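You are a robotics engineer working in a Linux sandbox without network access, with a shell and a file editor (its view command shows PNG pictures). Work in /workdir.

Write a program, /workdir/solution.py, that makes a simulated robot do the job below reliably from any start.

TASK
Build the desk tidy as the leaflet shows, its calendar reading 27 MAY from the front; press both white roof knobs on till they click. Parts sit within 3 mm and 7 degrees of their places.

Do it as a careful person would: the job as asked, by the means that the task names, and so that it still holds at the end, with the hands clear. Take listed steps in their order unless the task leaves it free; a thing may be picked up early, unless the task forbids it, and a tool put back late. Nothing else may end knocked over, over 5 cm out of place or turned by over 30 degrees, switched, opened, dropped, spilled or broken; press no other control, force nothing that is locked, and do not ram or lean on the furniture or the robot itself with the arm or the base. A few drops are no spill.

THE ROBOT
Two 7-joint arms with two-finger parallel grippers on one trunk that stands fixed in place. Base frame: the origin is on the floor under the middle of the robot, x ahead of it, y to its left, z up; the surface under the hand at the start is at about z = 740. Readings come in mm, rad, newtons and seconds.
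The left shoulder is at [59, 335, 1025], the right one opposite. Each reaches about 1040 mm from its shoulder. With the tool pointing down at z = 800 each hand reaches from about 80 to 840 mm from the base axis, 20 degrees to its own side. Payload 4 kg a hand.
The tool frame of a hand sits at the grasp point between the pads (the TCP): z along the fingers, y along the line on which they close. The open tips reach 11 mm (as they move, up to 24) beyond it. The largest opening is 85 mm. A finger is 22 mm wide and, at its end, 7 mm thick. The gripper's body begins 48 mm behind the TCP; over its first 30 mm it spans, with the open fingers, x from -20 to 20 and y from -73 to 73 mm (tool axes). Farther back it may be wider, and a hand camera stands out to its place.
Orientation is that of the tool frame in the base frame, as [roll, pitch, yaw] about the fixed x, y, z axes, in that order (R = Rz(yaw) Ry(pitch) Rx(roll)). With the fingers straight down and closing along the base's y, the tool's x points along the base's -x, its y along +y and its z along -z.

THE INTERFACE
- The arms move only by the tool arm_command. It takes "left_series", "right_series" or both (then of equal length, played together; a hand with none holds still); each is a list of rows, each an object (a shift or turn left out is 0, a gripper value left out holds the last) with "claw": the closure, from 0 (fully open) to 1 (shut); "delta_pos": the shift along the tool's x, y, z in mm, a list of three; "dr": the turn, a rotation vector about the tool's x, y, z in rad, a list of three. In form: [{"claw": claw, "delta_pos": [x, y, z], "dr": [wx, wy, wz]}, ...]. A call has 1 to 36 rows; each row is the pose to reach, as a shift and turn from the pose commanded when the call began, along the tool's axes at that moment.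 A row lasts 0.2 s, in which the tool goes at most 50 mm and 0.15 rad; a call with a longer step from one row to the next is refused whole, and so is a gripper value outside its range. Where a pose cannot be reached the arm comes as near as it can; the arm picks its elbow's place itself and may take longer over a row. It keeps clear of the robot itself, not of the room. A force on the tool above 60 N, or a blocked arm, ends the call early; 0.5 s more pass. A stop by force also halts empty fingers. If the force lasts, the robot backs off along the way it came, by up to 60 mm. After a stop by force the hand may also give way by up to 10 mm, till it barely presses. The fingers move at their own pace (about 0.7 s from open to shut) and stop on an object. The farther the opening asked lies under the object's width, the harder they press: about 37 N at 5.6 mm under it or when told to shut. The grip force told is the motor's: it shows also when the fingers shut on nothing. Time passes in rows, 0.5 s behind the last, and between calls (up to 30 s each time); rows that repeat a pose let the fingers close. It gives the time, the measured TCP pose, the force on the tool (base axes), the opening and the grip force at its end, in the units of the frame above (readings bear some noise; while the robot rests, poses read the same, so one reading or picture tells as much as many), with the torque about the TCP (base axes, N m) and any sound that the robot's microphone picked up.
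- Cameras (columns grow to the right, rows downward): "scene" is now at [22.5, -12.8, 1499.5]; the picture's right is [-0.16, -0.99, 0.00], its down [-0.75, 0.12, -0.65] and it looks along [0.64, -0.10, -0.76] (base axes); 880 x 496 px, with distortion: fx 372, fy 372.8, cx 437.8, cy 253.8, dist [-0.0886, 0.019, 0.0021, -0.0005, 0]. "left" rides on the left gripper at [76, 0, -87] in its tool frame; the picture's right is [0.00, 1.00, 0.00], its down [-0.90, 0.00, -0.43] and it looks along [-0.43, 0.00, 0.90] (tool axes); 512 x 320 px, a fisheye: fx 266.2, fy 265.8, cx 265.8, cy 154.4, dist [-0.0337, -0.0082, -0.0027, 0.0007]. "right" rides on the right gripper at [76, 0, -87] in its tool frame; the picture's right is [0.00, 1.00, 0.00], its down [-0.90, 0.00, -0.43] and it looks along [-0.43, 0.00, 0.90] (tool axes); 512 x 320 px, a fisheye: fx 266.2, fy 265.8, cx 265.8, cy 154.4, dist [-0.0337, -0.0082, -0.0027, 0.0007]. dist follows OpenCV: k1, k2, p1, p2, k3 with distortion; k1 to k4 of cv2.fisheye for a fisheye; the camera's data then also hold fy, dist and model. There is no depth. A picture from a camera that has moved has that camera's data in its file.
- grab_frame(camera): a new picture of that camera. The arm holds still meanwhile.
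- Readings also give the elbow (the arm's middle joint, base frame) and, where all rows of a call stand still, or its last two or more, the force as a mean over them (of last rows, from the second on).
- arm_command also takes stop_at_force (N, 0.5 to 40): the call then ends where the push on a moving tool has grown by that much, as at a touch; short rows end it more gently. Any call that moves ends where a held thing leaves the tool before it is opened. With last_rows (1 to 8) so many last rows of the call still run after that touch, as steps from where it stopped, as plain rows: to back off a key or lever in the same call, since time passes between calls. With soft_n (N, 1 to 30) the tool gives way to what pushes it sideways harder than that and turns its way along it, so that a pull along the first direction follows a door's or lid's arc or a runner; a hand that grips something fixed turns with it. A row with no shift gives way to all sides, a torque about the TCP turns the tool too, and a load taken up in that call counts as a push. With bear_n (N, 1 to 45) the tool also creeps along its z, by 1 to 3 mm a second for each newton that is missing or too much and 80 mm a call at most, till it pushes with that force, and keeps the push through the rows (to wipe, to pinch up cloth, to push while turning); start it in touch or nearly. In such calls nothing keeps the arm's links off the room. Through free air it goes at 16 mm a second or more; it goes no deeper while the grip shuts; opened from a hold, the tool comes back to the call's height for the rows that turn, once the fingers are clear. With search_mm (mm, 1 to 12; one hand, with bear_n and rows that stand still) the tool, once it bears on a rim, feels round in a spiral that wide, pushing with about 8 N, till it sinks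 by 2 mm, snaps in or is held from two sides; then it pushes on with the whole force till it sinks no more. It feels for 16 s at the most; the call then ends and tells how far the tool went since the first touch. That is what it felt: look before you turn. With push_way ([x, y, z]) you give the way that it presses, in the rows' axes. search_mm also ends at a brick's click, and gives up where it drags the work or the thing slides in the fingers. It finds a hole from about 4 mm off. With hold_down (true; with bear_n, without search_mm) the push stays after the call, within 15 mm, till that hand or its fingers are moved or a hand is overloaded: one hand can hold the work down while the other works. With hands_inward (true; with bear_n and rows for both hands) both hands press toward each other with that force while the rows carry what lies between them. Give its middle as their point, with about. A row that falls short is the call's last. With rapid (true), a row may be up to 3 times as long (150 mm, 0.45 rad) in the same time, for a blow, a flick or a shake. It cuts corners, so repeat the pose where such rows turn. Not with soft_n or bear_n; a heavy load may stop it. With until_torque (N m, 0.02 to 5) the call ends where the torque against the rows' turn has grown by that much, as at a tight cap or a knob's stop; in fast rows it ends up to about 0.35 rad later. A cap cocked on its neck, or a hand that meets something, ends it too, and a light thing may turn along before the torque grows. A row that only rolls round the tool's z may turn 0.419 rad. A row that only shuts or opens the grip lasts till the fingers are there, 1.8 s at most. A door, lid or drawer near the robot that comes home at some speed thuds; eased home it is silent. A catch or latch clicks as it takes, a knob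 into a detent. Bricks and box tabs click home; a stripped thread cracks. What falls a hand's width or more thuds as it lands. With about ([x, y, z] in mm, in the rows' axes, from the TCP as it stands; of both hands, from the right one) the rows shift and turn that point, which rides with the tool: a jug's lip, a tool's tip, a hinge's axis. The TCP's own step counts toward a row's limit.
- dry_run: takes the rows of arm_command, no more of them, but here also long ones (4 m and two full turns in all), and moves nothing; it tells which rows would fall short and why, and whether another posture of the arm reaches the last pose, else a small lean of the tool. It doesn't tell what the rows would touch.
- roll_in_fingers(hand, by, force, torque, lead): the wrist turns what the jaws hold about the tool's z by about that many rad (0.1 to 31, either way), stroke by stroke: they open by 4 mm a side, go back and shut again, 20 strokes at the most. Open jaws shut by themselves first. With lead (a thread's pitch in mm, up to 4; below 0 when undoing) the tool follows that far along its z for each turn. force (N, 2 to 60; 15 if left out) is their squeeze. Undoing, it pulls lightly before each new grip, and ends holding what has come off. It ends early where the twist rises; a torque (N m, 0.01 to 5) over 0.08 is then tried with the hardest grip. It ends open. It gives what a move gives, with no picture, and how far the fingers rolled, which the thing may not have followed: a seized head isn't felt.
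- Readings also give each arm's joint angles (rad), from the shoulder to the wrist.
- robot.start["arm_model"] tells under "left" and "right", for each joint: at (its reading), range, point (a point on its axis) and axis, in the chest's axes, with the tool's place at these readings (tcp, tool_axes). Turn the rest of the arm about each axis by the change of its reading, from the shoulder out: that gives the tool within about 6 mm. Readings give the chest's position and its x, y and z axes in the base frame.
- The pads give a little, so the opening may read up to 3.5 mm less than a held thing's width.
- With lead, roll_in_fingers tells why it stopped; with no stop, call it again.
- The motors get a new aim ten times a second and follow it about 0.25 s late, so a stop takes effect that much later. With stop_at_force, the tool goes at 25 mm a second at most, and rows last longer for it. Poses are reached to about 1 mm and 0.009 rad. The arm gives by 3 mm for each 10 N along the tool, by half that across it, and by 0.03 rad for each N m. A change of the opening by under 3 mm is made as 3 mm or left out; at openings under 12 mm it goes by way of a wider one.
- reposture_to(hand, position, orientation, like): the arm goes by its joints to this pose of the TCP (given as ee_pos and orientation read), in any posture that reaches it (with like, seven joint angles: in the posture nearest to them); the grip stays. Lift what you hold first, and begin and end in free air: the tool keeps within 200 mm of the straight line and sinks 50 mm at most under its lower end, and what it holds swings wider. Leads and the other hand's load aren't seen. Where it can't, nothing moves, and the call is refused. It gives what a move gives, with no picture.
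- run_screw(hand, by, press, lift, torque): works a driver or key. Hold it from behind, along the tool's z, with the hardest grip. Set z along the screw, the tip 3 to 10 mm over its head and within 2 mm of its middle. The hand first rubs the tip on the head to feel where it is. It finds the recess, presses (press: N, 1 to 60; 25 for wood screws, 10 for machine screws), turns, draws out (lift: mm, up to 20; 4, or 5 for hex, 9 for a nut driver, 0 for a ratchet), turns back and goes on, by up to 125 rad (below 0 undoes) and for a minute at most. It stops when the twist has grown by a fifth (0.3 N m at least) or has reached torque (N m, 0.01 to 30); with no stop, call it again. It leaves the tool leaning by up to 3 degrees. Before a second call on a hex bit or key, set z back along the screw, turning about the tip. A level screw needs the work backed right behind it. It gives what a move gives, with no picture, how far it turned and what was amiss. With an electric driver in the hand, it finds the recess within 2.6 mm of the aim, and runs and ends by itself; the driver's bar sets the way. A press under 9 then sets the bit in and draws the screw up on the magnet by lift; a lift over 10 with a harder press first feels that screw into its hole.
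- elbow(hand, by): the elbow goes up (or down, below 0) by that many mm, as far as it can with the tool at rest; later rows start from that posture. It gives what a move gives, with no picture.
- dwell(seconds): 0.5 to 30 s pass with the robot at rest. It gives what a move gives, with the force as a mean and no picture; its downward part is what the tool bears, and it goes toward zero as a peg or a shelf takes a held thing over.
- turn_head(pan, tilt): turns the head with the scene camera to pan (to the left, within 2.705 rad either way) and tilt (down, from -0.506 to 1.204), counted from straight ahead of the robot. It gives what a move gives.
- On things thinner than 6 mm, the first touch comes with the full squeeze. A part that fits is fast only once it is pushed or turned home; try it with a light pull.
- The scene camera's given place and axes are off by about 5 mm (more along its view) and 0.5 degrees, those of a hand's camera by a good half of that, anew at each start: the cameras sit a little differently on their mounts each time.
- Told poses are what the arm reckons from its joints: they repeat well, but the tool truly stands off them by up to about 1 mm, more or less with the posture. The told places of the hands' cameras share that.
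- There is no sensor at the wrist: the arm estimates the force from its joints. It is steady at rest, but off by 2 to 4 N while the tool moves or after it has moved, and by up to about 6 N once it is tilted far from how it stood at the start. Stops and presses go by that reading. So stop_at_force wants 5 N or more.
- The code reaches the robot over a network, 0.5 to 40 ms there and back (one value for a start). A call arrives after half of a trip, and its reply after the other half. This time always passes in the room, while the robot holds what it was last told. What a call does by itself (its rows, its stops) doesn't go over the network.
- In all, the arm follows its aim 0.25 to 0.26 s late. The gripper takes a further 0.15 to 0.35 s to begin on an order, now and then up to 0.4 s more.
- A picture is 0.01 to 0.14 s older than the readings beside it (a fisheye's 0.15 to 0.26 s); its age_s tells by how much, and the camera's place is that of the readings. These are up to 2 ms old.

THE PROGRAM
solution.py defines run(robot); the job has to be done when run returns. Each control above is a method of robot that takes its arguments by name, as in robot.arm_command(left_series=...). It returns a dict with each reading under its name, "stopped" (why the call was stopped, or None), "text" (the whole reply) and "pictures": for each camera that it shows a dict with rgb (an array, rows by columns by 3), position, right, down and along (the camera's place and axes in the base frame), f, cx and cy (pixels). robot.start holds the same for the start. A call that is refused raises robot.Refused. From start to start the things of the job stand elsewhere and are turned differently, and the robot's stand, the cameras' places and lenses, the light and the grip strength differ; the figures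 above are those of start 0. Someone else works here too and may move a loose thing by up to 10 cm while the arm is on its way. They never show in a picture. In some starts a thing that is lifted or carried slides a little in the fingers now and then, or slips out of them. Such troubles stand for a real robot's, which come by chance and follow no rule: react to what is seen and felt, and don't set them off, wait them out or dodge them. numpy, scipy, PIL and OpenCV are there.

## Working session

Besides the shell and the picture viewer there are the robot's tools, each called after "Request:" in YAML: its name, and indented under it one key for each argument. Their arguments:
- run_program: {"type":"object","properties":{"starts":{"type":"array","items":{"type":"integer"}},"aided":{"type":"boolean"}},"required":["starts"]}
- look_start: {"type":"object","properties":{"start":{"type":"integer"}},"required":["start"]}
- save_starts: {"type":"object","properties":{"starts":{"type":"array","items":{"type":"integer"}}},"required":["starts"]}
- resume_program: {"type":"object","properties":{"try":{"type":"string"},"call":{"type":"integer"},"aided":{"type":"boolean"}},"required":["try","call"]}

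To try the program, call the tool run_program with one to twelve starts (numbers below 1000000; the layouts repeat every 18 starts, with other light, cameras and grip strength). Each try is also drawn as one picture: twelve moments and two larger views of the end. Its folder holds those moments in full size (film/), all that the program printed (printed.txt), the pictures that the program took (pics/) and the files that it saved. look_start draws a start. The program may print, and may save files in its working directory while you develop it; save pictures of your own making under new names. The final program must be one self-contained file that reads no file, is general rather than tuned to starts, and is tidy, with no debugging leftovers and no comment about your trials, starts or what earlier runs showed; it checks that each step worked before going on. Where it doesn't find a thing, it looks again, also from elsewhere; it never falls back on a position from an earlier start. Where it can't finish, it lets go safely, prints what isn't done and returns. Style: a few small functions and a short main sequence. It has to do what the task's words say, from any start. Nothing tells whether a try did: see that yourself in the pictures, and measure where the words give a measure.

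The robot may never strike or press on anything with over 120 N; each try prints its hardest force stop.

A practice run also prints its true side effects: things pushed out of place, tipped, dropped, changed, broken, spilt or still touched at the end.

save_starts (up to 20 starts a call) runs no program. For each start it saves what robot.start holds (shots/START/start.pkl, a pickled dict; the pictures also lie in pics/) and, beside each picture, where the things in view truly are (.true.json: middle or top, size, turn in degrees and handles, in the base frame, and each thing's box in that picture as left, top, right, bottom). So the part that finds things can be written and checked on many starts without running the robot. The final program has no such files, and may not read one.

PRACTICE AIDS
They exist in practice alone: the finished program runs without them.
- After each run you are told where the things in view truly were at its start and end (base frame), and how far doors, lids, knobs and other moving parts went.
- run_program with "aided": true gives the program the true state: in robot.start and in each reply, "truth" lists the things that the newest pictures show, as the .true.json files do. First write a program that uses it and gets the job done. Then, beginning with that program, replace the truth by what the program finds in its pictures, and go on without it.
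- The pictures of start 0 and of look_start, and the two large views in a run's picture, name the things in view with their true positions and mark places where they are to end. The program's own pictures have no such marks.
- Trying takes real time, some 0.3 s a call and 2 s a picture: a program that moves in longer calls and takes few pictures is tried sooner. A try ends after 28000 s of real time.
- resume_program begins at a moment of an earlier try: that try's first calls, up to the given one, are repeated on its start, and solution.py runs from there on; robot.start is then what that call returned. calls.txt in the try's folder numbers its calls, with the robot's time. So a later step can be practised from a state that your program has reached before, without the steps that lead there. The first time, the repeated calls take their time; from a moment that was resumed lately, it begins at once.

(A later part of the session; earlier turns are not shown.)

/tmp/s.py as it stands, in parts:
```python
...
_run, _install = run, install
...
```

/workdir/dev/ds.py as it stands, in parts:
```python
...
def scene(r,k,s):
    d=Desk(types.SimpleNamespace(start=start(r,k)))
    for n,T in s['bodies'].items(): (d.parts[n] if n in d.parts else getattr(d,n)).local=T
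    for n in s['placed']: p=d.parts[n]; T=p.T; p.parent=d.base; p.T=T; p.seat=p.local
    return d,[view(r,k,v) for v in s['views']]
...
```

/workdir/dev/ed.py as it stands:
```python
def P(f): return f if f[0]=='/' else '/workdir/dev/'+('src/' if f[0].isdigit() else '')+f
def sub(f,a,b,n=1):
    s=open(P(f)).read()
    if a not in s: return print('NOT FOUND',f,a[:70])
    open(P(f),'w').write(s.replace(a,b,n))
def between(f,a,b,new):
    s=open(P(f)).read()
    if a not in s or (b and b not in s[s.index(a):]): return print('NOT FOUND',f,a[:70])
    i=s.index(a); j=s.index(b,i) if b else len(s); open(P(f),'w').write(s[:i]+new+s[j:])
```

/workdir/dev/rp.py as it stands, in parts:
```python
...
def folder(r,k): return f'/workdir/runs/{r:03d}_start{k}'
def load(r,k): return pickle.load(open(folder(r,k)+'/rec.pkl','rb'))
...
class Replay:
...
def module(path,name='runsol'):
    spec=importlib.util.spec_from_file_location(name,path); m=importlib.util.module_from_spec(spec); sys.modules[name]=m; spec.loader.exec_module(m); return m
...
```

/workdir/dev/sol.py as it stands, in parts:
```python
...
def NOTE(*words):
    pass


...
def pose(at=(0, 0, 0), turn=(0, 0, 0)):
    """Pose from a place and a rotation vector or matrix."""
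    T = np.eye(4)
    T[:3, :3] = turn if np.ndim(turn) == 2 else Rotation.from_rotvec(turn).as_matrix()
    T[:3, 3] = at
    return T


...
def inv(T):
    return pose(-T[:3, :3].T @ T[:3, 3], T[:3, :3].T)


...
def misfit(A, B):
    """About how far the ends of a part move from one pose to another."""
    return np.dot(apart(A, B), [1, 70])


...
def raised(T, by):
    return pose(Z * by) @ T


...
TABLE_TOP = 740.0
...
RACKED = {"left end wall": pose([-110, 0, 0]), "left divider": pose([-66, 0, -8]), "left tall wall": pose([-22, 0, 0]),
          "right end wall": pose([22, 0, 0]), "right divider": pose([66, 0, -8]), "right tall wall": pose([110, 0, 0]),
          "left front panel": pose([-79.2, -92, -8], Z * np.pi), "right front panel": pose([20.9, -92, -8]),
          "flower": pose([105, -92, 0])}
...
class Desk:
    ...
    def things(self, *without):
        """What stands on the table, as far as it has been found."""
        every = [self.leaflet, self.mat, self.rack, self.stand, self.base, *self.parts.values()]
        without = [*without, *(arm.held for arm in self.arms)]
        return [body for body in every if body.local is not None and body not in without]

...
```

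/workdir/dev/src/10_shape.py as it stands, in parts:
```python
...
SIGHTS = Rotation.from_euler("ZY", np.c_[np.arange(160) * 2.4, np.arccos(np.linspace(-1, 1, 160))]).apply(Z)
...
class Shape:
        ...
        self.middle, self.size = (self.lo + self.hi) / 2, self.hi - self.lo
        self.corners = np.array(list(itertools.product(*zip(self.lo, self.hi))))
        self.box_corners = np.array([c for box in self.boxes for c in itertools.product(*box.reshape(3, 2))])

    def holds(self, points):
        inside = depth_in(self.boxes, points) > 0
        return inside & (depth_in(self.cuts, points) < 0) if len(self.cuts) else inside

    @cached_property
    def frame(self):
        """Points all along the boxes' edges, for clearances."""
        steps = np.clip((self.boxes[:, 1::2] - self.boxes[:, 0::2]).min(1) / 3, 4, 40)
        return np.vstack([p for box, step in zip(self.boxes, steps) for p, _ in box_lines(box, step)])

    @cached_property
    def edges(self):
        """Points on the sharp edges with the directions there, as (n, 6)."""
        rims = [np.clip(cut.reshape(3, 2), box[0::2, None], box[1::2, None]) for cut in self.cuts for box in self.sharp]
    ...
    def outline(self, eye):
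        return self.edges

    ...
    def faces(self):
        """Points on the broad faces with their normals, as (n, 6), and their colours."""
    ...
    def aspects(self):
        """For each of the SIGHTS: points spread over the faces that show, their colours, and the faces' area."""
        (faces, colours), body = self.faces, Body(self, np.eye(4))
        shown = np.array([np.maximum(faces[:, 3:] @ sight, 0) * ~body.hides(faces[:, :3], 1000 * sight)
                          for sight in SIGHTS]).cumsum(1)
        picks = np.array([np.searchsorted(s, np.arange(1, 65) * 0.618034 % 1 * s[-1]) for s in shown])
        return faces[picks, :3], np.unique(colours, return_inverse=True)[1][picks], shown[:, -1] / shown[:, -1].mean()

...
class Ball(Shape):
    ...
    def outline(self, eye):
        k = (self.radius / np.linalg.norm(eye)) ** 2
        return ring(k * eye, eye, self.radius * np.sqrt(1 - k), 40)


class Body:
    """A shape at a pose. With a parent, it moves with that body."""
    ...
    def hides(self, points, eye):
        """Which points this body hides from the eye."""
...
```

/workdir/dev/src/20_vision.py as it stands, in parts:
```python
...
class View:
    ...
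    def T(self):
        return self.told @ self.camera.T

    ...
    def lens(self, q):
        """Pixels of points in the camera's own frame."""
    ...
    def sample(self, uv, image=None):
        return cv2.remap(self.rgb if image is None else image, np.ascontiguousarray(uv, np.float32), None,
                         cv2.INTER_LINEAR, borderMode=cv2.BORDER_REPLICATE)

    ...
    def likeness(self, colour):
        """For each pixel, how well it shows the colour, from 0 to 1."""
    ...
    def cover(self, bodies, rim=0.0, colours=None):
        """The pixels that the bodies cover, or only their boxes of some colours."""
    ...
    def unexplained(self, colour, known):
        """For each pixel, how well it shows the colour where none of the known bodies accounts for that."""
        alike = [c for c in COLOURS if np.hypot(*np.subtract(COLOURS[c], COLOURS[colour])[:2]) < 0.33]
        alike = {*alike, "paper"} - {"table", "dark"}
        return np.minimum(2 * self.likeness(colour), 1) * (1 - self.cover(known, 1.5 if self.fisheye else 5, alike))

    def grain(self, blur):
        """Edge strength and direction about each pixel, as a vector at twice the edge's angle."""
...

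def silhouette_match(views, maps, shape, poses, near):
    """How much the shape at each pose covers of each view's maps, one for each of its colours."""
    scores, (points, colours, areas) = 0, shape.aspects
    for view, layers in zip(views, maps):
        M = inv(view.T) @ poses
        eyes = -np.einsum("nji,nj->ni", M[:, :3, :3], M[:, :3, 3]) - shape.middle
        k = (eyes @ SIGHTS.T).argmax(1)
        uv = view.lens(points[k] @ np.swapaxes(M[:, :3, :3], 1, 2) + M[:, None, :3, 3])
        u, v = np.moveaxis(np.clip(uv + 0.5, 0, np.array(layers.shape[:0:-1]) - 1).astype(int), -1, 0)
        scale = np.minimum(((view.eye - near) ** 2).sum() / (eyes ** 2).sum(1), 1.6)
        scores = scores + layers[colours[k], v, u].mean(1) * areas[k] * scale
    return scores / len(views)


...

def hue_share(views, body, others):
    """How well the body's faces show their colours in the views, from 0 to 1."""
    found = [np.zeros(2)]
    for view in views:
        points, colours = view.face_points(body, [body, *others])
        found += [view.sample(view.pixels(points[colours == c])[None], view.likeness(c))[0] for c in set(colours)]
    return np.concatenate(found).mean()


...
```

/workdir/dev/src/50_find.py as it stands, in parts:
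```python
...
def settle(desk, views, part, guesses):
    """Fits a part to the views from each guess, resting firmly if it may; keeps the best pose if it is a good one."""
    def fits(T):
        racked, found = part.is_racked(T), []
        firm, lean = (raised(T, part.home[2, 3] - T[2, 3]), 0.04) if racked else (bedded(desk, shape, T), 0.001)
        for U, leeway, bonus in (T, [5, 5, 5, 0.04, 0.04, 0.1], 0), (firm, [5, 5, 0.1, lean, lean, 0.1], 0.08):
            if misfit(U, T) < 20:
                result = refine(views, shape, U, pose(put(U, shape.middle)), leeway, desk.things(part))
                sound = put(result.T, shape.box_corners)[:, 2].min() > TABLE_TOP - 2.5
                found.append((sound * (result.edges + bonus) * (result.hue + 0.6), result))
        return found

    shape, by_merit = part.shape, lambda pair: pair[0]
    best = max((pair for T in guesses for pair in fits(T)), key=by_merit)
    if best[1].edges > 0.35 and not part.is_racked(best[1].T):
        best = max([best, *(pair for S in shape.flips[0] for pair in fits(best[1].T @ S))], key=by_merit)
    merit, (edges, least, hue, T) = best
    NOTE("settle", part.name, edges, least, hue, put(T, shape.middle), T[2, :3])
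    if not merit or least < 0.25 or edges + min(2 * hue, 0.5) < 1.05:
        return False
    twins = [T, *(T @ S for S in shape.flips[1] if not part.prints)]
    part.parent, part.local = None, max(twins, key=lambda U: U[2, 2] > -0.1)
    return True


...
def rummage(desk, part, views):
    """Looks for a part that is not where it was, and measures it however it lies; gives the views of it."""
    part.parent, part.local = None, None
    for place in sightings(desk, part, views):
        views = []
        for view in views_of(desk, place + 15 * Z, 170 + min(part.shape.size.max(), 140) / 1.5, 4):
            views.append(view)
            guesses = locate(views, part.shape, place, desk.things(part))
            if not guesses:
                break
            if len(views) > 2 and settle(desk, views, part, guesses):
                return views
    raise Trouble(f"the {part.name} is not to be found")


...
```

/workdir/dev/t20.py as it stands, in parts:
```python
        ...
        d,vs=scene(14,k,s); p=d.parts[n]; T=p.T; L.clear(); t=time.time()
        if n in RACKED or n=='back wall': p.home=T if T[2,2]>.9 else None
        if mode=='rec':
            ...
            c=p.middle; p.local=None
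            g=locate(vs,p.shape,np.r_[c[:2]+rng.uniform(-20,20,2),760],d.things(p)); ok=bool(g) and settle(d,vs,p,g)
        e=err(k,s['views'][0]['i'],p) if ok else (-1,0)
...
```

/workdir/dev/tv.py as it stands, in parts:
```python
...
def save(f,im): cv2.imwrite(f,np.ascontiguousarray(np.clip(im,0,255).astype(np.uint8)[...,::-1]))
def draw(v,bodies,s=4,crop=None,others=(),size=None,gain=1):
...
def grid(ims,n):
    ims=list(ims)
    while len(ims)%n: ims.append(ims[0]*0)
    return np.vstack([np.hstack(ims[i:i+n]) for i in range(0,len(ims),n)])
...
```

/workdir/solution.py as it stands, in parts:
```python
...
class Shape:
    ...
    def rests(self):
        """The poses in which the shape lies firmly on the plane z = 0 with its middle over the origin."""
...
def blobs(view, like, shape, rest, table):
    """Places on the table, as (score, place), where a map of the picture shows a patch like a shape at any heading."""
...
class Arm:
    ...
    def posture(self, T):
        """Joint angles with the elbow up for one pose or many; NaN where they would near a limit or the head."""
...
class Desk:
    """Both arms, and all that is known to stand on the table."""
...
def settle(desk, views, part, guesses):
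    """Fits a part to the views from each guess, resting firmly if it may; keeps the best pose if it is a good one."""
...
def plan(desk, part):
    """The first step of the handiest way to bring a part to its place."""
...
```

View /tmp/a.png

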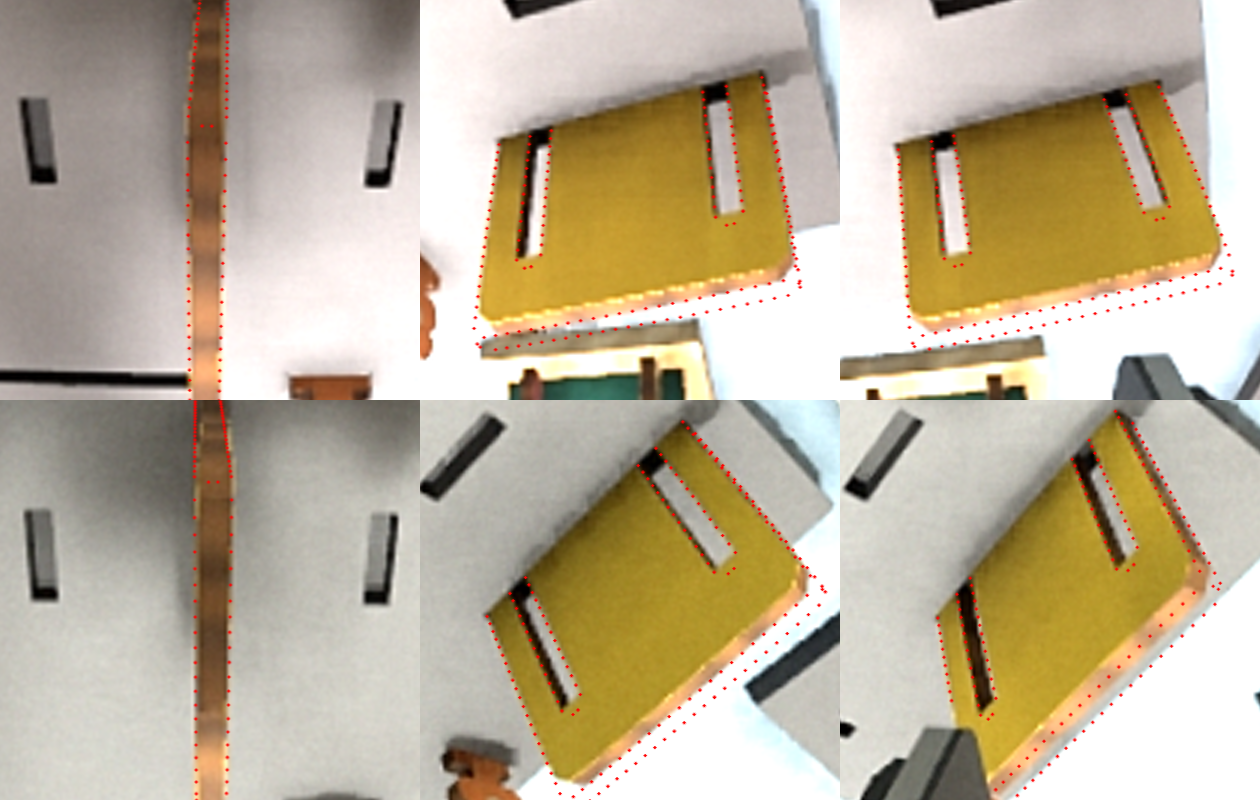

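```bash
cd /workdir/dev; cat > /tmp/e3.py <<'E'
import sys; sys.path.insert(0,'/workdir/dev')
from ed import *
between('10_shape.py','''        """For each of the SIGHTS''','''    @cached_property
    def flips''','''        """For each of the SIGHTS: points over the faces that show, their colours, their area, and points on edges."""
        def spread(weights):
            return np.searchsorted(np.cumsum(weights), np.arange(1, 65) * 0.618034 % 1 * np.sum(weights))

        (faces, colours), body, found = self.faces, Body(self, np.eye(4)), []
        for eye in 1000 * SIGHTS:
            areas, edges = np.maximum(faces[:, 3:] @ eye, 0) * ~body.hides(faces[:, :3], eye), self.outline(eye)
            found.append((faces[spread(areas), :3], np.searchsorted(np.unique(colours), colours[spread(areas)]),
                          areas.sum(), edges[spread(~body.hides(edges[:, :3], eye))]))
        points, colours, areas, edges = map(np.array, zip(*found))
        return points, colours, areas / areas.mean(), edges

''')
between('20_vision.py','def silhouette_match','def hue_share','''def evidence(view, shape, table, known):
    """For each of a shape's colours a map: 1 where it shows unexplained, -1 where it lacks and nothing may hide it."""
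    standing = [*view.hands, *(body for body in known if body.shape.colours[0] != "dark")]
    over_table, plain = np.pad(view.cover([table], 25)[1:-1, 1:-1], 1), 1 - view.cover(standing)
    return [over_table * (view.unexplained(colour, known) - plain * np.maximum(1 - 2 * view.likeness(colour), 0))
            for colour in np.unique(shape.faces[1])]


def aspect_match(view, maps, grain, shape, poses, near):
    """How much of the maps the shape covers at each pose, and how well its edges run along the picture's."""
    def pixels(points):
        return view.lens(points @ np.swapaxes(M[:, :3, :3], 1, 2) + M[:, None, :3, 3])

    M = inv(view.T) @ poses
    eyes = -np.einsum("nji,nj->ni", M[:, :3, :3], M[:, :3, 3]) - shape.middle
    points, colours, areas, edges = (table[(eyes @ SIGHTS.T).argmax(1)] for table in shape.aspects)
    uv, nearness = pixels(points), np.minimum(((view.eye - near) ** 2).sum() / (eyes ** 2).sum(1), 1.5)
    score = sum(view.sample(uv, layer) * (colours == i) for i, layer in enumerate(maps)).mean(1) * areas * nearness
    if grain is not None:
        uv = pixels(edges[..., :3])
        twice = np.exp(2j * np.angle((pixels(edges[..., :3] + edges[..., 3:]) - uv) @ [1, 1j]))
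        score += 3 * np.maximum((view.sample(uv, grain) @ [1, -1j] * twice).real, 0).mean(1) * np.clip(score, 0, 0.6)
    return score


def jostled(poses, about, shift, angle, random):
    """The poses, each shifted and turned at random about one of its own points."""
    moves, sizes = np.tile(np.eye(4), (len(poses), 1, 1)), random.uniform(0.2, 1, (len(poses), 1))
    moves[:, :3, :3] = Rotation.from_rotvec(random.normal(0, angle, (len(poses), 3)) * sizes).as_matrix()
    moves[:, :3, 3] = random.normal(0, shift, (len(poses), 3)) * sizes
    return poses @ pose(about) @ moves @ pose(-about)


def locate(views, shape, near, table, known):
    """Poses of any tilt near a place in which a shape fills the unexplained patches of its colours, best first."""
    def scores(poses, size):
        each = [aspect_match(view, [cv2.GaussianBlur(layer, (0, 0), 1 + 3 * size) for layer in layers],
                             view.grain(0.6 + 6 * size) if size < 0.5 else None, shape, poses, near)
                for view, layers in zip(views, maps)]
        lowest = (poses[:, 2, :3] @ shape.box_corners.T).min(1) + poses[:, 2, 3] - TABLE_TOP
        astray = np.maximum(abs(lowest - 52) - 53, np.linalg.norm(poses[:, :3] @ [*shape.middle, 1] - near, axis=1) - 120)
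        return (np.mean(each, 0) + np.min(each, 0)) / 2 - 0.05 * np.maximum(astray, 0)

    random, maps = np.random.default_rng(0), [evidence(view, shape, table, known) for view in views]
    poses = jostled(np.tile(pose(near + 15 * Z - shape.middle), (8000, 1, 1)), shape.middle, 45, 9, random)
    poses, angle = poses[np.argsort(-scores(poses, 1))], min(40 / shape.size.max(), 0.7)
    for count, size in (200, 1), (80, 0.5), (40, 0.35), (0, 0.3), (25, 0.2), (15, 0.08):
        poses = poses[:count] if count else np.array([T @ S for T in poses[:8] for S in [np.eye(4), *shape.flips[0]]])
        for _ in range(7):
            tries = np.r_[poses, jostled(np.tile(poses, (15, 1, 1)), shape.middle, 14 * size, angle * size, random)]
            values = scores(tries, size).reshape(16, -1)
            poses = tries.reshape(16, -1, 4, 4)[values.argmax(0), np.arange(len(poses))][np.argsort(-values.max(0))]
    NOTE("locate", values.max())
    distinct = [T for i, T in enumerate(poses) if all(misfit(T, U) > 8 for U in poses[:i])]
    return distinct[:4] if values.max() > 0.12 else []


''')
f='50_find.py'
sub(f,'locate(views, part.shape, place, desk.things(part))','locate(views, part.shape, place, desk.table, desk.things(part))')
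sub(f,'''    if best[1].edges > 0.35 and not''','''    if 0.35 < best[1].edges < 0.8:
        best = max([best, *(pair for kick in np.r_[AXES, -AXES] for pair in fits(best[1].T @ pose(4 * kick)))], key=by_merit)
    if best[1].edges > 0.35 and not''')
sub('t20.py','760],d.things(p))','760],d.table,d.things(p))')
sub('t20.py',"p.home=T if T[2,2]>.9 else None","p.home=raised(T,752+(RACKED[n][2,3] if n in RACKED else 0)-T[2,3]) if T[2,2]>.9 else None")
E
python3 /tmp/e3.py; ./build.sh; export OMP_NUM_THREADS=1; (for m in loc; do python3 t20.py $m 3 5 0; done > /tmp/o1.txt 2>&1 &); for m in loc; do python3 t20.py $m 9 7 1; done > /tmp/o2.txt 2>&1; sleep 5; cat /tmp/o1.txt /tmp/o2.txt | cut -c1-100
```

```text
3 255 set left front panel False e -1.0 0 [0.55] [0.32 0.2  0.69] [468. 456. 783.] 2.3s
3 576 set blue bar True e 2.7 1 [1.58] [0.88 0.83 0.79] [430.  63. 749.] 1.8s
3 624 set white bar False e -1.0 0 [0.2] [0.07 0.   0.61] [ 285. -141.  857.] 1.8s
3 fine 14 t 2.9
5 43 set back wall True e 6.6 0 [1.16] [0.62 0.55 0.89] [740. -93. 783.] 3.6s
5 fine 12 t 3.0
0 fine 5 t 3.3
9 fine 21 t 2.9
7 fine 11 t 3.0
1 138 set right tall wall False e -1.0 0 [0.83] [0.48 0.43 0.92] [600. 152. 793.] 3.3s
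1 fine 15 t 2.6
```

```bash
cd /workdir/dev; cat > /tmp/c13.py <<'E'
import sys; sys.path.insert(0,'/workdir/dev')
from rp import *
r,k,upto=map(int,sys.argv[1:4])
m=module(folder(r,k)+'/solution.py'); R=Replay(r,k,upto); m.NOTE=lambda *w:None; cur=[]; lk=m.Desk.look; D=[]
def look(s,a):
    v=lk(s,a); v.i=R.i-1; cur.append(v); D[:]=[s]; return v
m.Desk.look=look; m.install=m._install
try: m._run(R)
except Stop: pass
d=D[0]; B={n:getattr(d,n).T for n in 'table leaflet mat rack stand base'.split()}; B.update({n:p.T for n,p in d.parts.items() if p.local is not None})
pickle.dump([dict(bodies=B,placed=[n for n,p in d.parts.items() if p.placed],views=[dict(i=v.i,T=v.T,grey=v.camera.grey,bright=v.camera.bright,hands=[(h.T,h.shape.boxes[1,2]*2) for h in v.hands]) for v in cur[-8:]])],open(f'/tmp/drop_{r}_{k}.pkl','wb'))
E
export OMP_NUM_THREADS=1; (python3 /tmp/c13.py 13 8 470 >/dev/null &) ; python3 /tmp/c13.py 13 0 63 > /dev/null; python3 /tmp/c13.py 14 12 117 >/dev/null; sleep 50; cat > /tmp/d4.py <<'E'
import sys; sys.path.insert(0,'/workdir/dev')
from ds import *
from tv import draw,grid,save
sol.NOTE=lambda *w: print('  ',*[np.round(x,2) if isinstance(x,(float,np.ndarray)) else x for x in w])
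ims=[]
for r,k,n,I in ((13,0,'back wall',(52,55,61)),(13,8,'drawer',(460,463,469)),(14,12,'left tall wall',(103,106))):
    s=pickle.load(open(f'/tmp/drop_{r}_{k}.pkl','rb'))[0]; s['views']=[v for v in s['views'] if v['i'] in I]; d,vs=scene(r,k,s); p=d.parts[n]; p.local=None
    like=np.max([vs[0].unexplained(c,d.things(p)) for c in set(p.shape.faces[1])],axis=0)
    b=blobs(vs[0],like,p.shape,raised(p.shape.rests[0],743),d.table)[:3]; print(n,[(round(s,2),x[:2].round()) for s,x in b])
    g=locate(vs,p.shape,b[0][1],d.table,d.things(p)); ok=settle(d,vs,p,g); print(ok)
    if not ok: p.T=g[0]
    for v in vs[:2]: ims.append(draw(v,[p],2,size=(420,330),others=d.things(p)))
    for a in d.arms: a.aim=a.rest; a.q=a.posture(a.rest); a.T=a.rest
    try: plan(d,p)
    except Mishap as e: print(e)
save('/tmp/a.png',grid(ims[::2]+ims[1::2],3))
E
rm -f /tmp/a.png; python3 /tmp/d4.py
```

```text
back wall [(np.float32(0.72), array([739., -44.])), (np.float32(0.25), array([811.,  46.])), (np.float32(0.24), array([ 664., -131.]))]
   locate 2.87
   settle back wall 0.87 0.84 0.95 [743.05 -49.11 755.83] [-0. -1.  0.]
True
   handover 4.08 [456.   198.08 888.08] [-0.42  0.64 -0.64] [ 0.18 -0.55 -0.81]
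   plan back wall left slack 0.0 w 6 final True tilts [15. 15.]
   plan back wall right slack 0.0 w 70.0 final False tilts [20. 20.]
drawer [(np.float32(0.74), array([554.,  -9.])), (np.float32(0.46), array([ 635., -117.])), (np.float32(0.37), array([335., 186.]))]
   locate 1.25
   settle drawer 0.89 0.76 0.79 [552.28 -11.79 752.05] [ 0.  0. -1.]
True
   handover 6.85 [332.11 232.   906.11] [-0. -1.  0.] [-0.3   0.91 -0.3 ]
   plan drawer right slack 0.0 w 63 final True tilts [25. 25.]
   plan drawer left slack 0.0 w 63.0 final False tilts [0. 0.]
left tall wall [(np.float32(0.64), array([689., 380.])), (np.float32(0.64), array([677., 422.])), (np.float32(0.25), array([668., 260.]))]
   locate 3.6
   settle left tall wall 0.69 0.68 0.9 [695.48 346.32 800.83] [ 0.53 -0.12  0.84]
True
   handover 7.18 [ 420.   -205.42  875.53] [-0.   -0.71 -0.71] [ 0.    0.71 -0.71]
   plan left tall wall right slack 0.0 w 6 final True tilts [0. 0.]
   plan left tall wall left slack 0.0 w 76.0 final False tilts [58. 58.]
```

View /tmp/a.png

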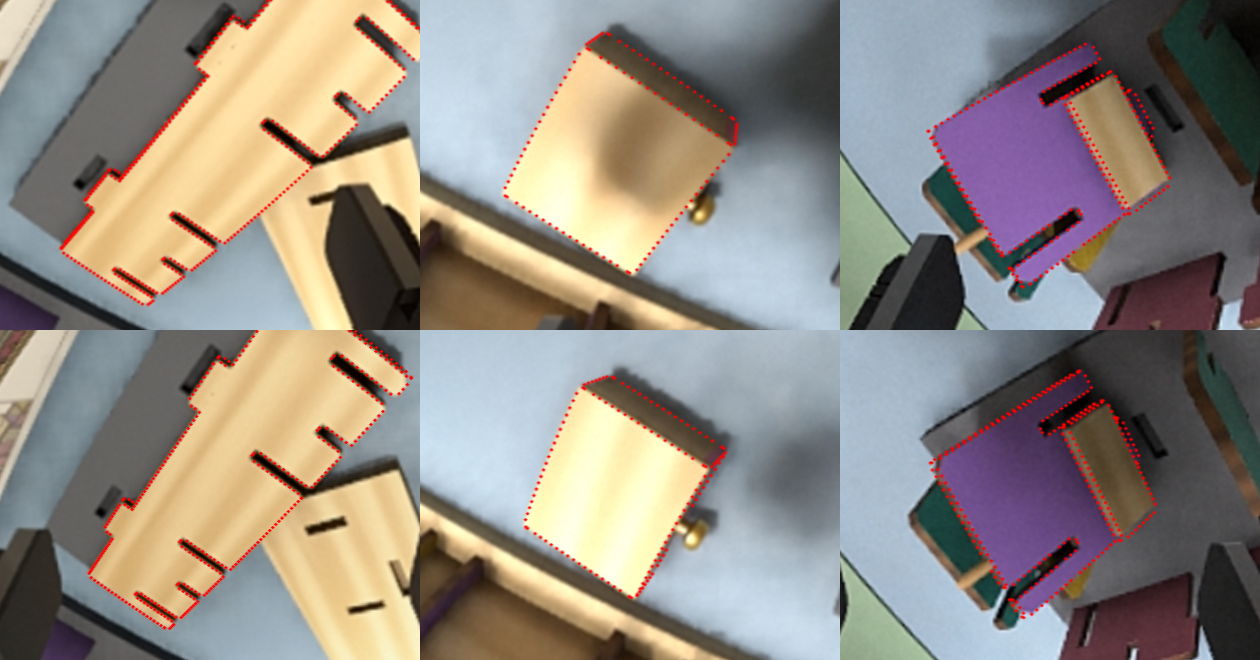

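```bash
cd /workdir/dev; wc -l src/*.py *.py *.sh; cat src/00_head.py src/10_shape.py
```

```text
   104 src/00_head.py
   223 src/10_shape.py
    59 src/15_kit.py
   145 src/17_parts.py
   360 src/20_vision.py
   151 src/30_arm.py
   161 src/40_desk.py
   308 src/50_find.py
   192 src/60_plan.py
   391 src/70_job.py
    16 a1.py
    20 collect.py
    25 ds.py
     9 ed.py
    19 hues.py
    91 lib0.py
    61 mock.py
    12 resume.py
    61 rp.py
    22 slides.py
  2094 sol.py
    18 stats.py
     9 t1.py
    18 t10.py
    11 t11.py
    11 t12.py
     7 t13.py
    21 t14.py
     8 t15.py
    18 t2.py
    24 t20.py
    29 t3.py
    19 t4.py
    29 t5.py
    19 t6.py
    32 t7.py
    28 t8.py
    13 t9.py
   105 tail.py
    69 tv.py
    23 util.py
    73 x1.py
     3 build.sh
     3 lg.sh
  5114 total
"""Builds the slot-together desk tidy and sets its calendar to 27 MAY.

Every part has a model made of boxes. The head camera finds the parts roughly, the hand
cameras fit the models' edges to a fraction of a millimetre, and each part is then picked,
measured in the fingers, lowered into its place and checked there.
Lengths are in mm, angles in rad, and poses are 4 x 4 matrices in the robot's base frame.
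"""
import copy
import itertools
from collections import Counter, namedtuple
from functools import cached_property, lru_cache

import cv2
import numpy as np
from scipy import ndimage
from scipy.spatial import ConvexHull, KDTree
from scipy.spatial.transform import Rotation

X, Y, Z = AXES = np.eye(3)
DEG = np.pi / 180
HANDS = ("left", "right")


def NOTE(*words):
    pass


class Trouble(Exception):
    """The job cannot go on."""


class Mishap(Trouble):
    """A step went wrong in a way that another go may mend."""


# ---------------------------------------------------------------- poses

def unit(v):
    return np.asarray(v, float) / np.linalg.norm(v)


def pose(at=(0, 0, 0), turn=(0, 0, 0)):
    """Pose from a place and a rotation vector or matrix."""
    T = np.eye(4)
    T[:3, :3] = turn if np.ndim(turn) == 2 else Rotation.from_rotvec(turn).as_matrix()
    T[:3, 3] = at
    return T


def spin(axis, angle):
    return pose(turn=np.asarray(axis, float) * angle)


def aimed(at, z, y):
    """Pose with the given z axis and its y axis as near to y as can be."""
    z = unit(z)
    y = unit(y - z * np.dot(y, z))
    return pose(at, np.c_[np.cross(y, z), y, z])


def inv(T):
    return pose(-T[:3, :3].T @ T[:3, 3], T[:3, :3].T)


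def put(T, points):
    return np.asarray(points, float) @ T[:3, :3].T + T[:3, 3]


def twist(T):
    """Shift and rotation vector of a pose."""
    return np.r_[T[:3, 3], Rotation.from_matrix(T[:3, :3]).as_rotvec()]


def apart(A, B):
    """Distance and angle between two poses."""
    d = twist(inv(A) @ B)
    return np.linalg.norm(d[:3]), np.linalg.norm(d[3:])


def misfit(A, B):
    """About how far the ends of a part move from one pose to another."""
    return np.dot(apart(A, B), [1, 70])


def between(A, B, count):
    """So many even steps from pose A, the last one being B."""
    d = twist(inv(A) @ B)
    return [A @ pose(d[:3] * k / count, d[3:] * k / count) for k in range(1, count + 1)]


def raised(T, by):
    return pose(Z * by) @ T


def turned(T, angle, about=(0, 0, 0)):
    """The pose turned about the upright through one of its own points."""
    at = put(T, about)
    return pose(at, Z * angle) @ pose(-at) @ T


def heading(T):
    return np.arctan2(T[1, 0], T[0, 0])


# ---------------------------------------------------------------- shapes

CUBE_WAYS = sorted((pose(turn=R.round()) for R in Rotation.create_group("O").as_matrix()), key=lambda S: -np.trace(S))
SIGHTS = Rotation.from_euler("ZY", np.c_[np.arange(160) * 2.4, np.arccos(np.linspace(-1, 1, 160))]).apply(Z)


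def depth_in(boxes, points):
    """How deep each point lies in the deepest of the boxes (below 0: how far outside)."""
    p = points[..., None, :]
    return np.minimum(p - boxes[:, 0::2], boxes[:, 1::2] - p).min(-1).max(-1)


def ticks(lo, hi, step, rim=0.0):
    rim = min(rim, (hi - lo) / 4)
    n = max(2, round((hi - lo - 2 * rim) / step))
    return lo + rim + (np.arange(n) + 0.5) * (hi - lo - 2 * rim) / n


def box_lines(box, step, rim=None):
    """The twelve edges of a box, each as (points, axis); without a rim the points reach the corners."""
    span = np.reshape(box, (3, 2))
    for k in range(3):
        i, j, (lo, hi) = (k + 1) % 3, (k + 2) % 3, span[k]
        t = np.linspace(lo, hi, int((hi - lo) / step) + 2) if rim is None else ticks(lo, hi, step, rim)
        for u, v in itertools.product(span[i], span[j]):
            yield u * AXES[i] + v * AXES[j] + t[:, None] * AXES[k], k


def ring(centre, axis, radius, count=12):
    """Points on a circle with the directions there, as (n, 6)."""
    a = np.linspace(0, 2 * np.pi, count, endpoint=False)[:, None]
    u, v, _ = aimed(centre, axis, [0.3, 0.5, 0.1])[:3, :3].T
    return np.c_[centre + radius * (u * np.cos(a) + v * np.sin(a)), v * np.cos(a) - u * np.sin(a)]


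class Shape:
    """Boxes (x0, x1, y0, y1, z0, z1, colour) less cuts, with points on their edges and faces.

    Blunt boxes stand for round things: they hide and block, and their edges are given as curves.
    Faces narrower than rim show the plywood and not the box's colour.
    """

    def __init__(self, boxes, cuts=(), blunt=(), curves=(), step=3.0, rim=7.0):
        self.colours = [b[6] for b in [*boxes, *blunt]]
        self.boxes = np.array([b[:6] for b in [*boxes, *blunt]], float)
        self.sharp, self.cuts = self.boxes[:len(boxes)], np.array(cuts, float).reshape(-1, 6)
        self.curves, self.step, self.rim = curves, step, rim
        self.lo, self.hi = self.boxes[:, 0::2].min(0), self.boxes[:, 1::2].max(0)
        self.middle, self.size = (self.lo + self.hi) / 2, self.hi - self.lo
        self.corners = np.array(list(itertools.product(*zip(self.lo, self.hi))))
        self.box_corners = np.array([c for box in self.boxes for c in itertools.product(*box.reshape(3, 2))])

    def holds(self, points):
        inside = depth_in(self.boxes, points) > 0
        return inside & (depth_in(self.cuts, points) < 0) if len(self.cuts) else inside

    @cached_property
    def frame(self):
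        """Points all along the boxes' edges, for clearances."""
        steps = np.clip((self.boxes[:, 1::2] - self.boxes[:, 0::2]).min(1) / 3, 4, 40)
        return np.vstack([p for box, step in zip(self.boxes, steps) for p, _ in box_lines(box, step)])

    @cached_property
    def edges(self):
        """Points on the sharp edges with the directions there, as (n, 6)."""
        rims = [np.clip(cut.reshape(3, 2), box[0::2, None], box[1::2, None]) for cut in self.cuts for box in self.sharp]
        found = [np.zeros((0, 6)), *self.curves]
        for box in [*self.sharp, *(r for r in rims if np.ptp(r, axis=1).all())]:
            for p, k in box_lines(box, self.step, 1.5):
                a, b = 0.1 * AXES[k - 1], 0.1 * AXES[k - 2]
                p = p[self.holds(p[:, None] + [a + b, a - b, b - a, -a - b]).sum(1) % 2 == 1]
                found.append(np.c_[p, np.tile(AXES[k], (len(p), 1))])
        return np.unique(np.vstack(found).round(3), axis=0)

    def outline(self, eye):
        return self.edges

    @cached_property
    def faces(self):
        """Points on the broad faces with their normals, as (n, 6), and their colours."""
        found, colours = [], []
        for (box, colour), k, side in itertools.product(zip(self.boxes, self.colours), range(3), (0, 1)):
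            span, normal = box.reshape(3, 2), AXES[k] * (2 * side - 1)
            p = np.array(list(itertools.product(*([span[k, side]] if i == k else ticks(*span[i], 2 * self.step, 1)
                                                  for i in range(3)))))
            broad = colour is not None and np.delete(np.ptp(span, axis=1), k).min() > self.rim
            p = p[self.holds(p - 0.1 * normal) & ~self.holds(p + 0.1 * normal) & broad]
            found.append(np.c_[p, np.tile(normal, (len(p), 1))])
            colours += [colour] * len(p)
        return np.vstack(found), np.array(colours)

    @cached_property
    def aspects(self):
        """For each of the SIGHTS: points over the faces that show, their colours, their area, and points on edges."""
        def spread(weights):
            return np.searchsorted(np.cumsum(weights), np.arange(1, 65) * 0.618034 % 1 * np.sum(weights))

        (faces, colours), body, found = self.faces, Body(self, np.eye(4)), []
        for eye in 1000 * SIGHTS:
            areas, edges = np.maximum(faces[:, 3:] @ eye, 0) * ~body.hides(faces[:, :3], eye), self.outline(eye)
            found.append((faces[spread(areas), :3], np.searchsorted(np.unique(colours), colours[spread(areas)]),
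                          areas.sum(), edges[spread(~body.hides(edges[:, :3], eye))]))
        points, colours, areas, edges = map(np.array, zip(*found))
        return points, colours, areas / areas.mean(), edges

    @cached_property
    def flips(self):
        """The turns that lay the shape's bulk nearly on itself: those that its details tell apart, and the rest."""
        spans, found = self.boxes.reshape(-1, 3, 2), ([], [])
        volumes = np.ptp(spans, axis=2).prod(1)
        bulk = spans[volumes > 0.35 * volumes.max()]
        size, centre = np.ptp(bulk, axis=(0, 2)), (bulk.min((0, 2)) + bulk.max((0, 2))) / 2
        for S in CUBE_WAYS[1:] if len(self.sharp) else ():
            if np.abs(np.abs(S[:3, :3]) @ size - size).max() < 10:
                S = pose(centre) @ S @ pose(-centre)
                gaps = KDTree(self.edges[:, :3]).query(put(S, self.edges[:, :3]))[0]
                found[int(gaps.max() < 1.5 and len(set(self.colours)) == 1)].append(S)
        return found

    @cached_property
    def rests(self):
        """The poses in which the shape lies firmly on the plane z = 0 with its middle over the origin."""
        hull, found = ConvexHull(self.frame), []
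        mass = np.average(self.boxes.reshape(-1, 3, 2).mean(2), 0, np.ptp(self.boxes.reshape(-1, 3, 2), axis=2).prod(1))
        for plane in np.unique(hull.equations.round(6), axis=0):
            T = pose(-Z * plane[3]) @ inv(aimed([0, 0, 0], -plane[:3], Y if abs(plane[1]) < 0.9 else Z))
            T = raised(T, -put(T, self.frame)[:, 2].min())
            points, centre = put(T, self.frame), put(T, mass)
            foot = ConvexHull(points[points[:, 2] < 0.05, :2], qhull_options="QJ").equations
            if (foot @ [*centre[:2], 1]).max() < -0.2 * centre[2]:
                found.append(pose(-put(T, self.middle) * [1, 1, 0]) @ T)
        return sorted(found, key=lambda T: -T[2, 2])


class Ball(Shape):
    """A ball round the origin, whose outline depends on where it is seen from."""

    def __init__(self, radius, foot, colour):
        r = radius * 0.55
        super().__init__([], blunt=[(-r, r, -r, r, -r, r, colour)], step=1.5)
        self.radius, self.lo[2] = radius, -foot
        self.corners = np.array(list(itertools.product((-radius, radius), (-radius, radius), (-foot, radius))))
        self.size, self.rests = np.ptp(self.corners, axis=0), [pose(Z * foot)]

    def outline(self, eye):
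        k = (self.radius / np.linalg.norm(eye)) ** 2
        return ring(k * eye, eye, self.radius * np.sqrt(1 - k), 40)


class Body:
    """A shape at a pose. With a parent, it moves with that body."""

    def __init__(self, shape, local=None, parent=None):
        self.shape, self.local, self.parent = shape, local, parent

    @property
    def T(self):
        return self.parent.T @ self.local if self.parent else self.local

    @T.setter
    def T(self, T):
        self.local = inv(self.parent.T) @ T if self.parent else T

    @property
    def middle(self):
        return put(self.T, self.shape.middle)

    def hides(self, points, eye):
        """Which points this body hides from the eye."""
        back = inv(self.T)
        p = put(back, points)
        d = put(back, eye) - p
        d[np.abs(d) < 1e-9] = 1e-9
        a = (self.shape.boxes[:, 0::2] + 0.05 - p[:, None]) / d[:, None]
        b = (self.shape.boxes[:, 1::2] - 0.05 - p[:, None]) / d[:, None]
        enter, leave = np.minimum(a, b).max(-1), np.maximum(a, b).min(-1)
        return ((enter < leave) & (leave > 0) & (enter < 1)).any(1)

    def exposure(self, eyes, others):
        """How much of this body's faces shows from each eye, as a share of the most that does."""
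        faces = self.shape.faces[0][::1 + len(self.shape.faces[0]) // 200]
        points, normals = put(self.T, faces[:, :3]), faces[:, 3:] @ self.T[:3, :3].T
        near = [self, *(other for other in others if self.clearance([other], 150) < 150)]
        areas = np.array([np.maximum(normals @ unit(eye - self.middle), 0)
                          @ ~np.any([body.hides(points, eye) for body in near], axis=0) for eye in eyes])
        return areas / max(areas.max(), 1e-9)

    def clearance(self, others, enough=25.0):
        """The least distance to the other bodies, up to enough; below 0 they overlap."""
        least, back = enough, inv(self.T)
        for other in others:
            T = back @ other.T
            corners = put(T, other.shape.corners)
            if np.maximum(corners.min(0) - self.shape.hi, self.shape.lo - corners.max(0)).max() < least:
                for shape, p in (self.shape, put(T, other.shape.frame)), (other.shape, put(inv(T), self.shape.frame)):
                    p = p[((p > shape.lo - least) & (p < shape.hi + least)).all(1)]
                    least = min(least, -depth_in(shape.boxes, p).max(initial=-least))
        return least


def both(box):
    """A box and its mirror image in x."""
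    return [box, (-box[1], -box[0], *box[2:])]


def tip_reach(width):
    """How far the finger tips stand beyond the TCP at an opening."""
    return 24.3 - 57.15 * (1 - np.cos(np.arcsin((width / 2 - 5.5) / 57.15)))


@lru_cache
def gripper(width, grown=0):
    """The fingers with their links, the hand, the cameras and the wrist, in the tool frame."""
    w, tip = width / 2, tip_reach(width)
    finger = [(11, w, w + 7, tip - 37, tip), (11, w, w + 14.5, tip - 43, tip - 7),
              (15, w, w + 27, tip - 52, tip - 44), (20, min(w, 8), min(w + 45, 73), -80, tip - 52)]
    boxes = [(-x - grown, x + grown, *sorted((s * y0, s * (y1 + grown))), z0, z1 + grown, None)
             for x, y0, y1, z0, z1 in finger for s in (-1, 1)]
    hand = [(-20, 20, -40, 40, -80, -48, None), (-46, 46, -50, 50, -355, -80, None),
            (50, 100, -22, 22, -115, -68, None), (0, 90, -50, 50, -205, -140, None)]
    return Shape([], blunt=boxes + hand[:2 if grown else 4])
```

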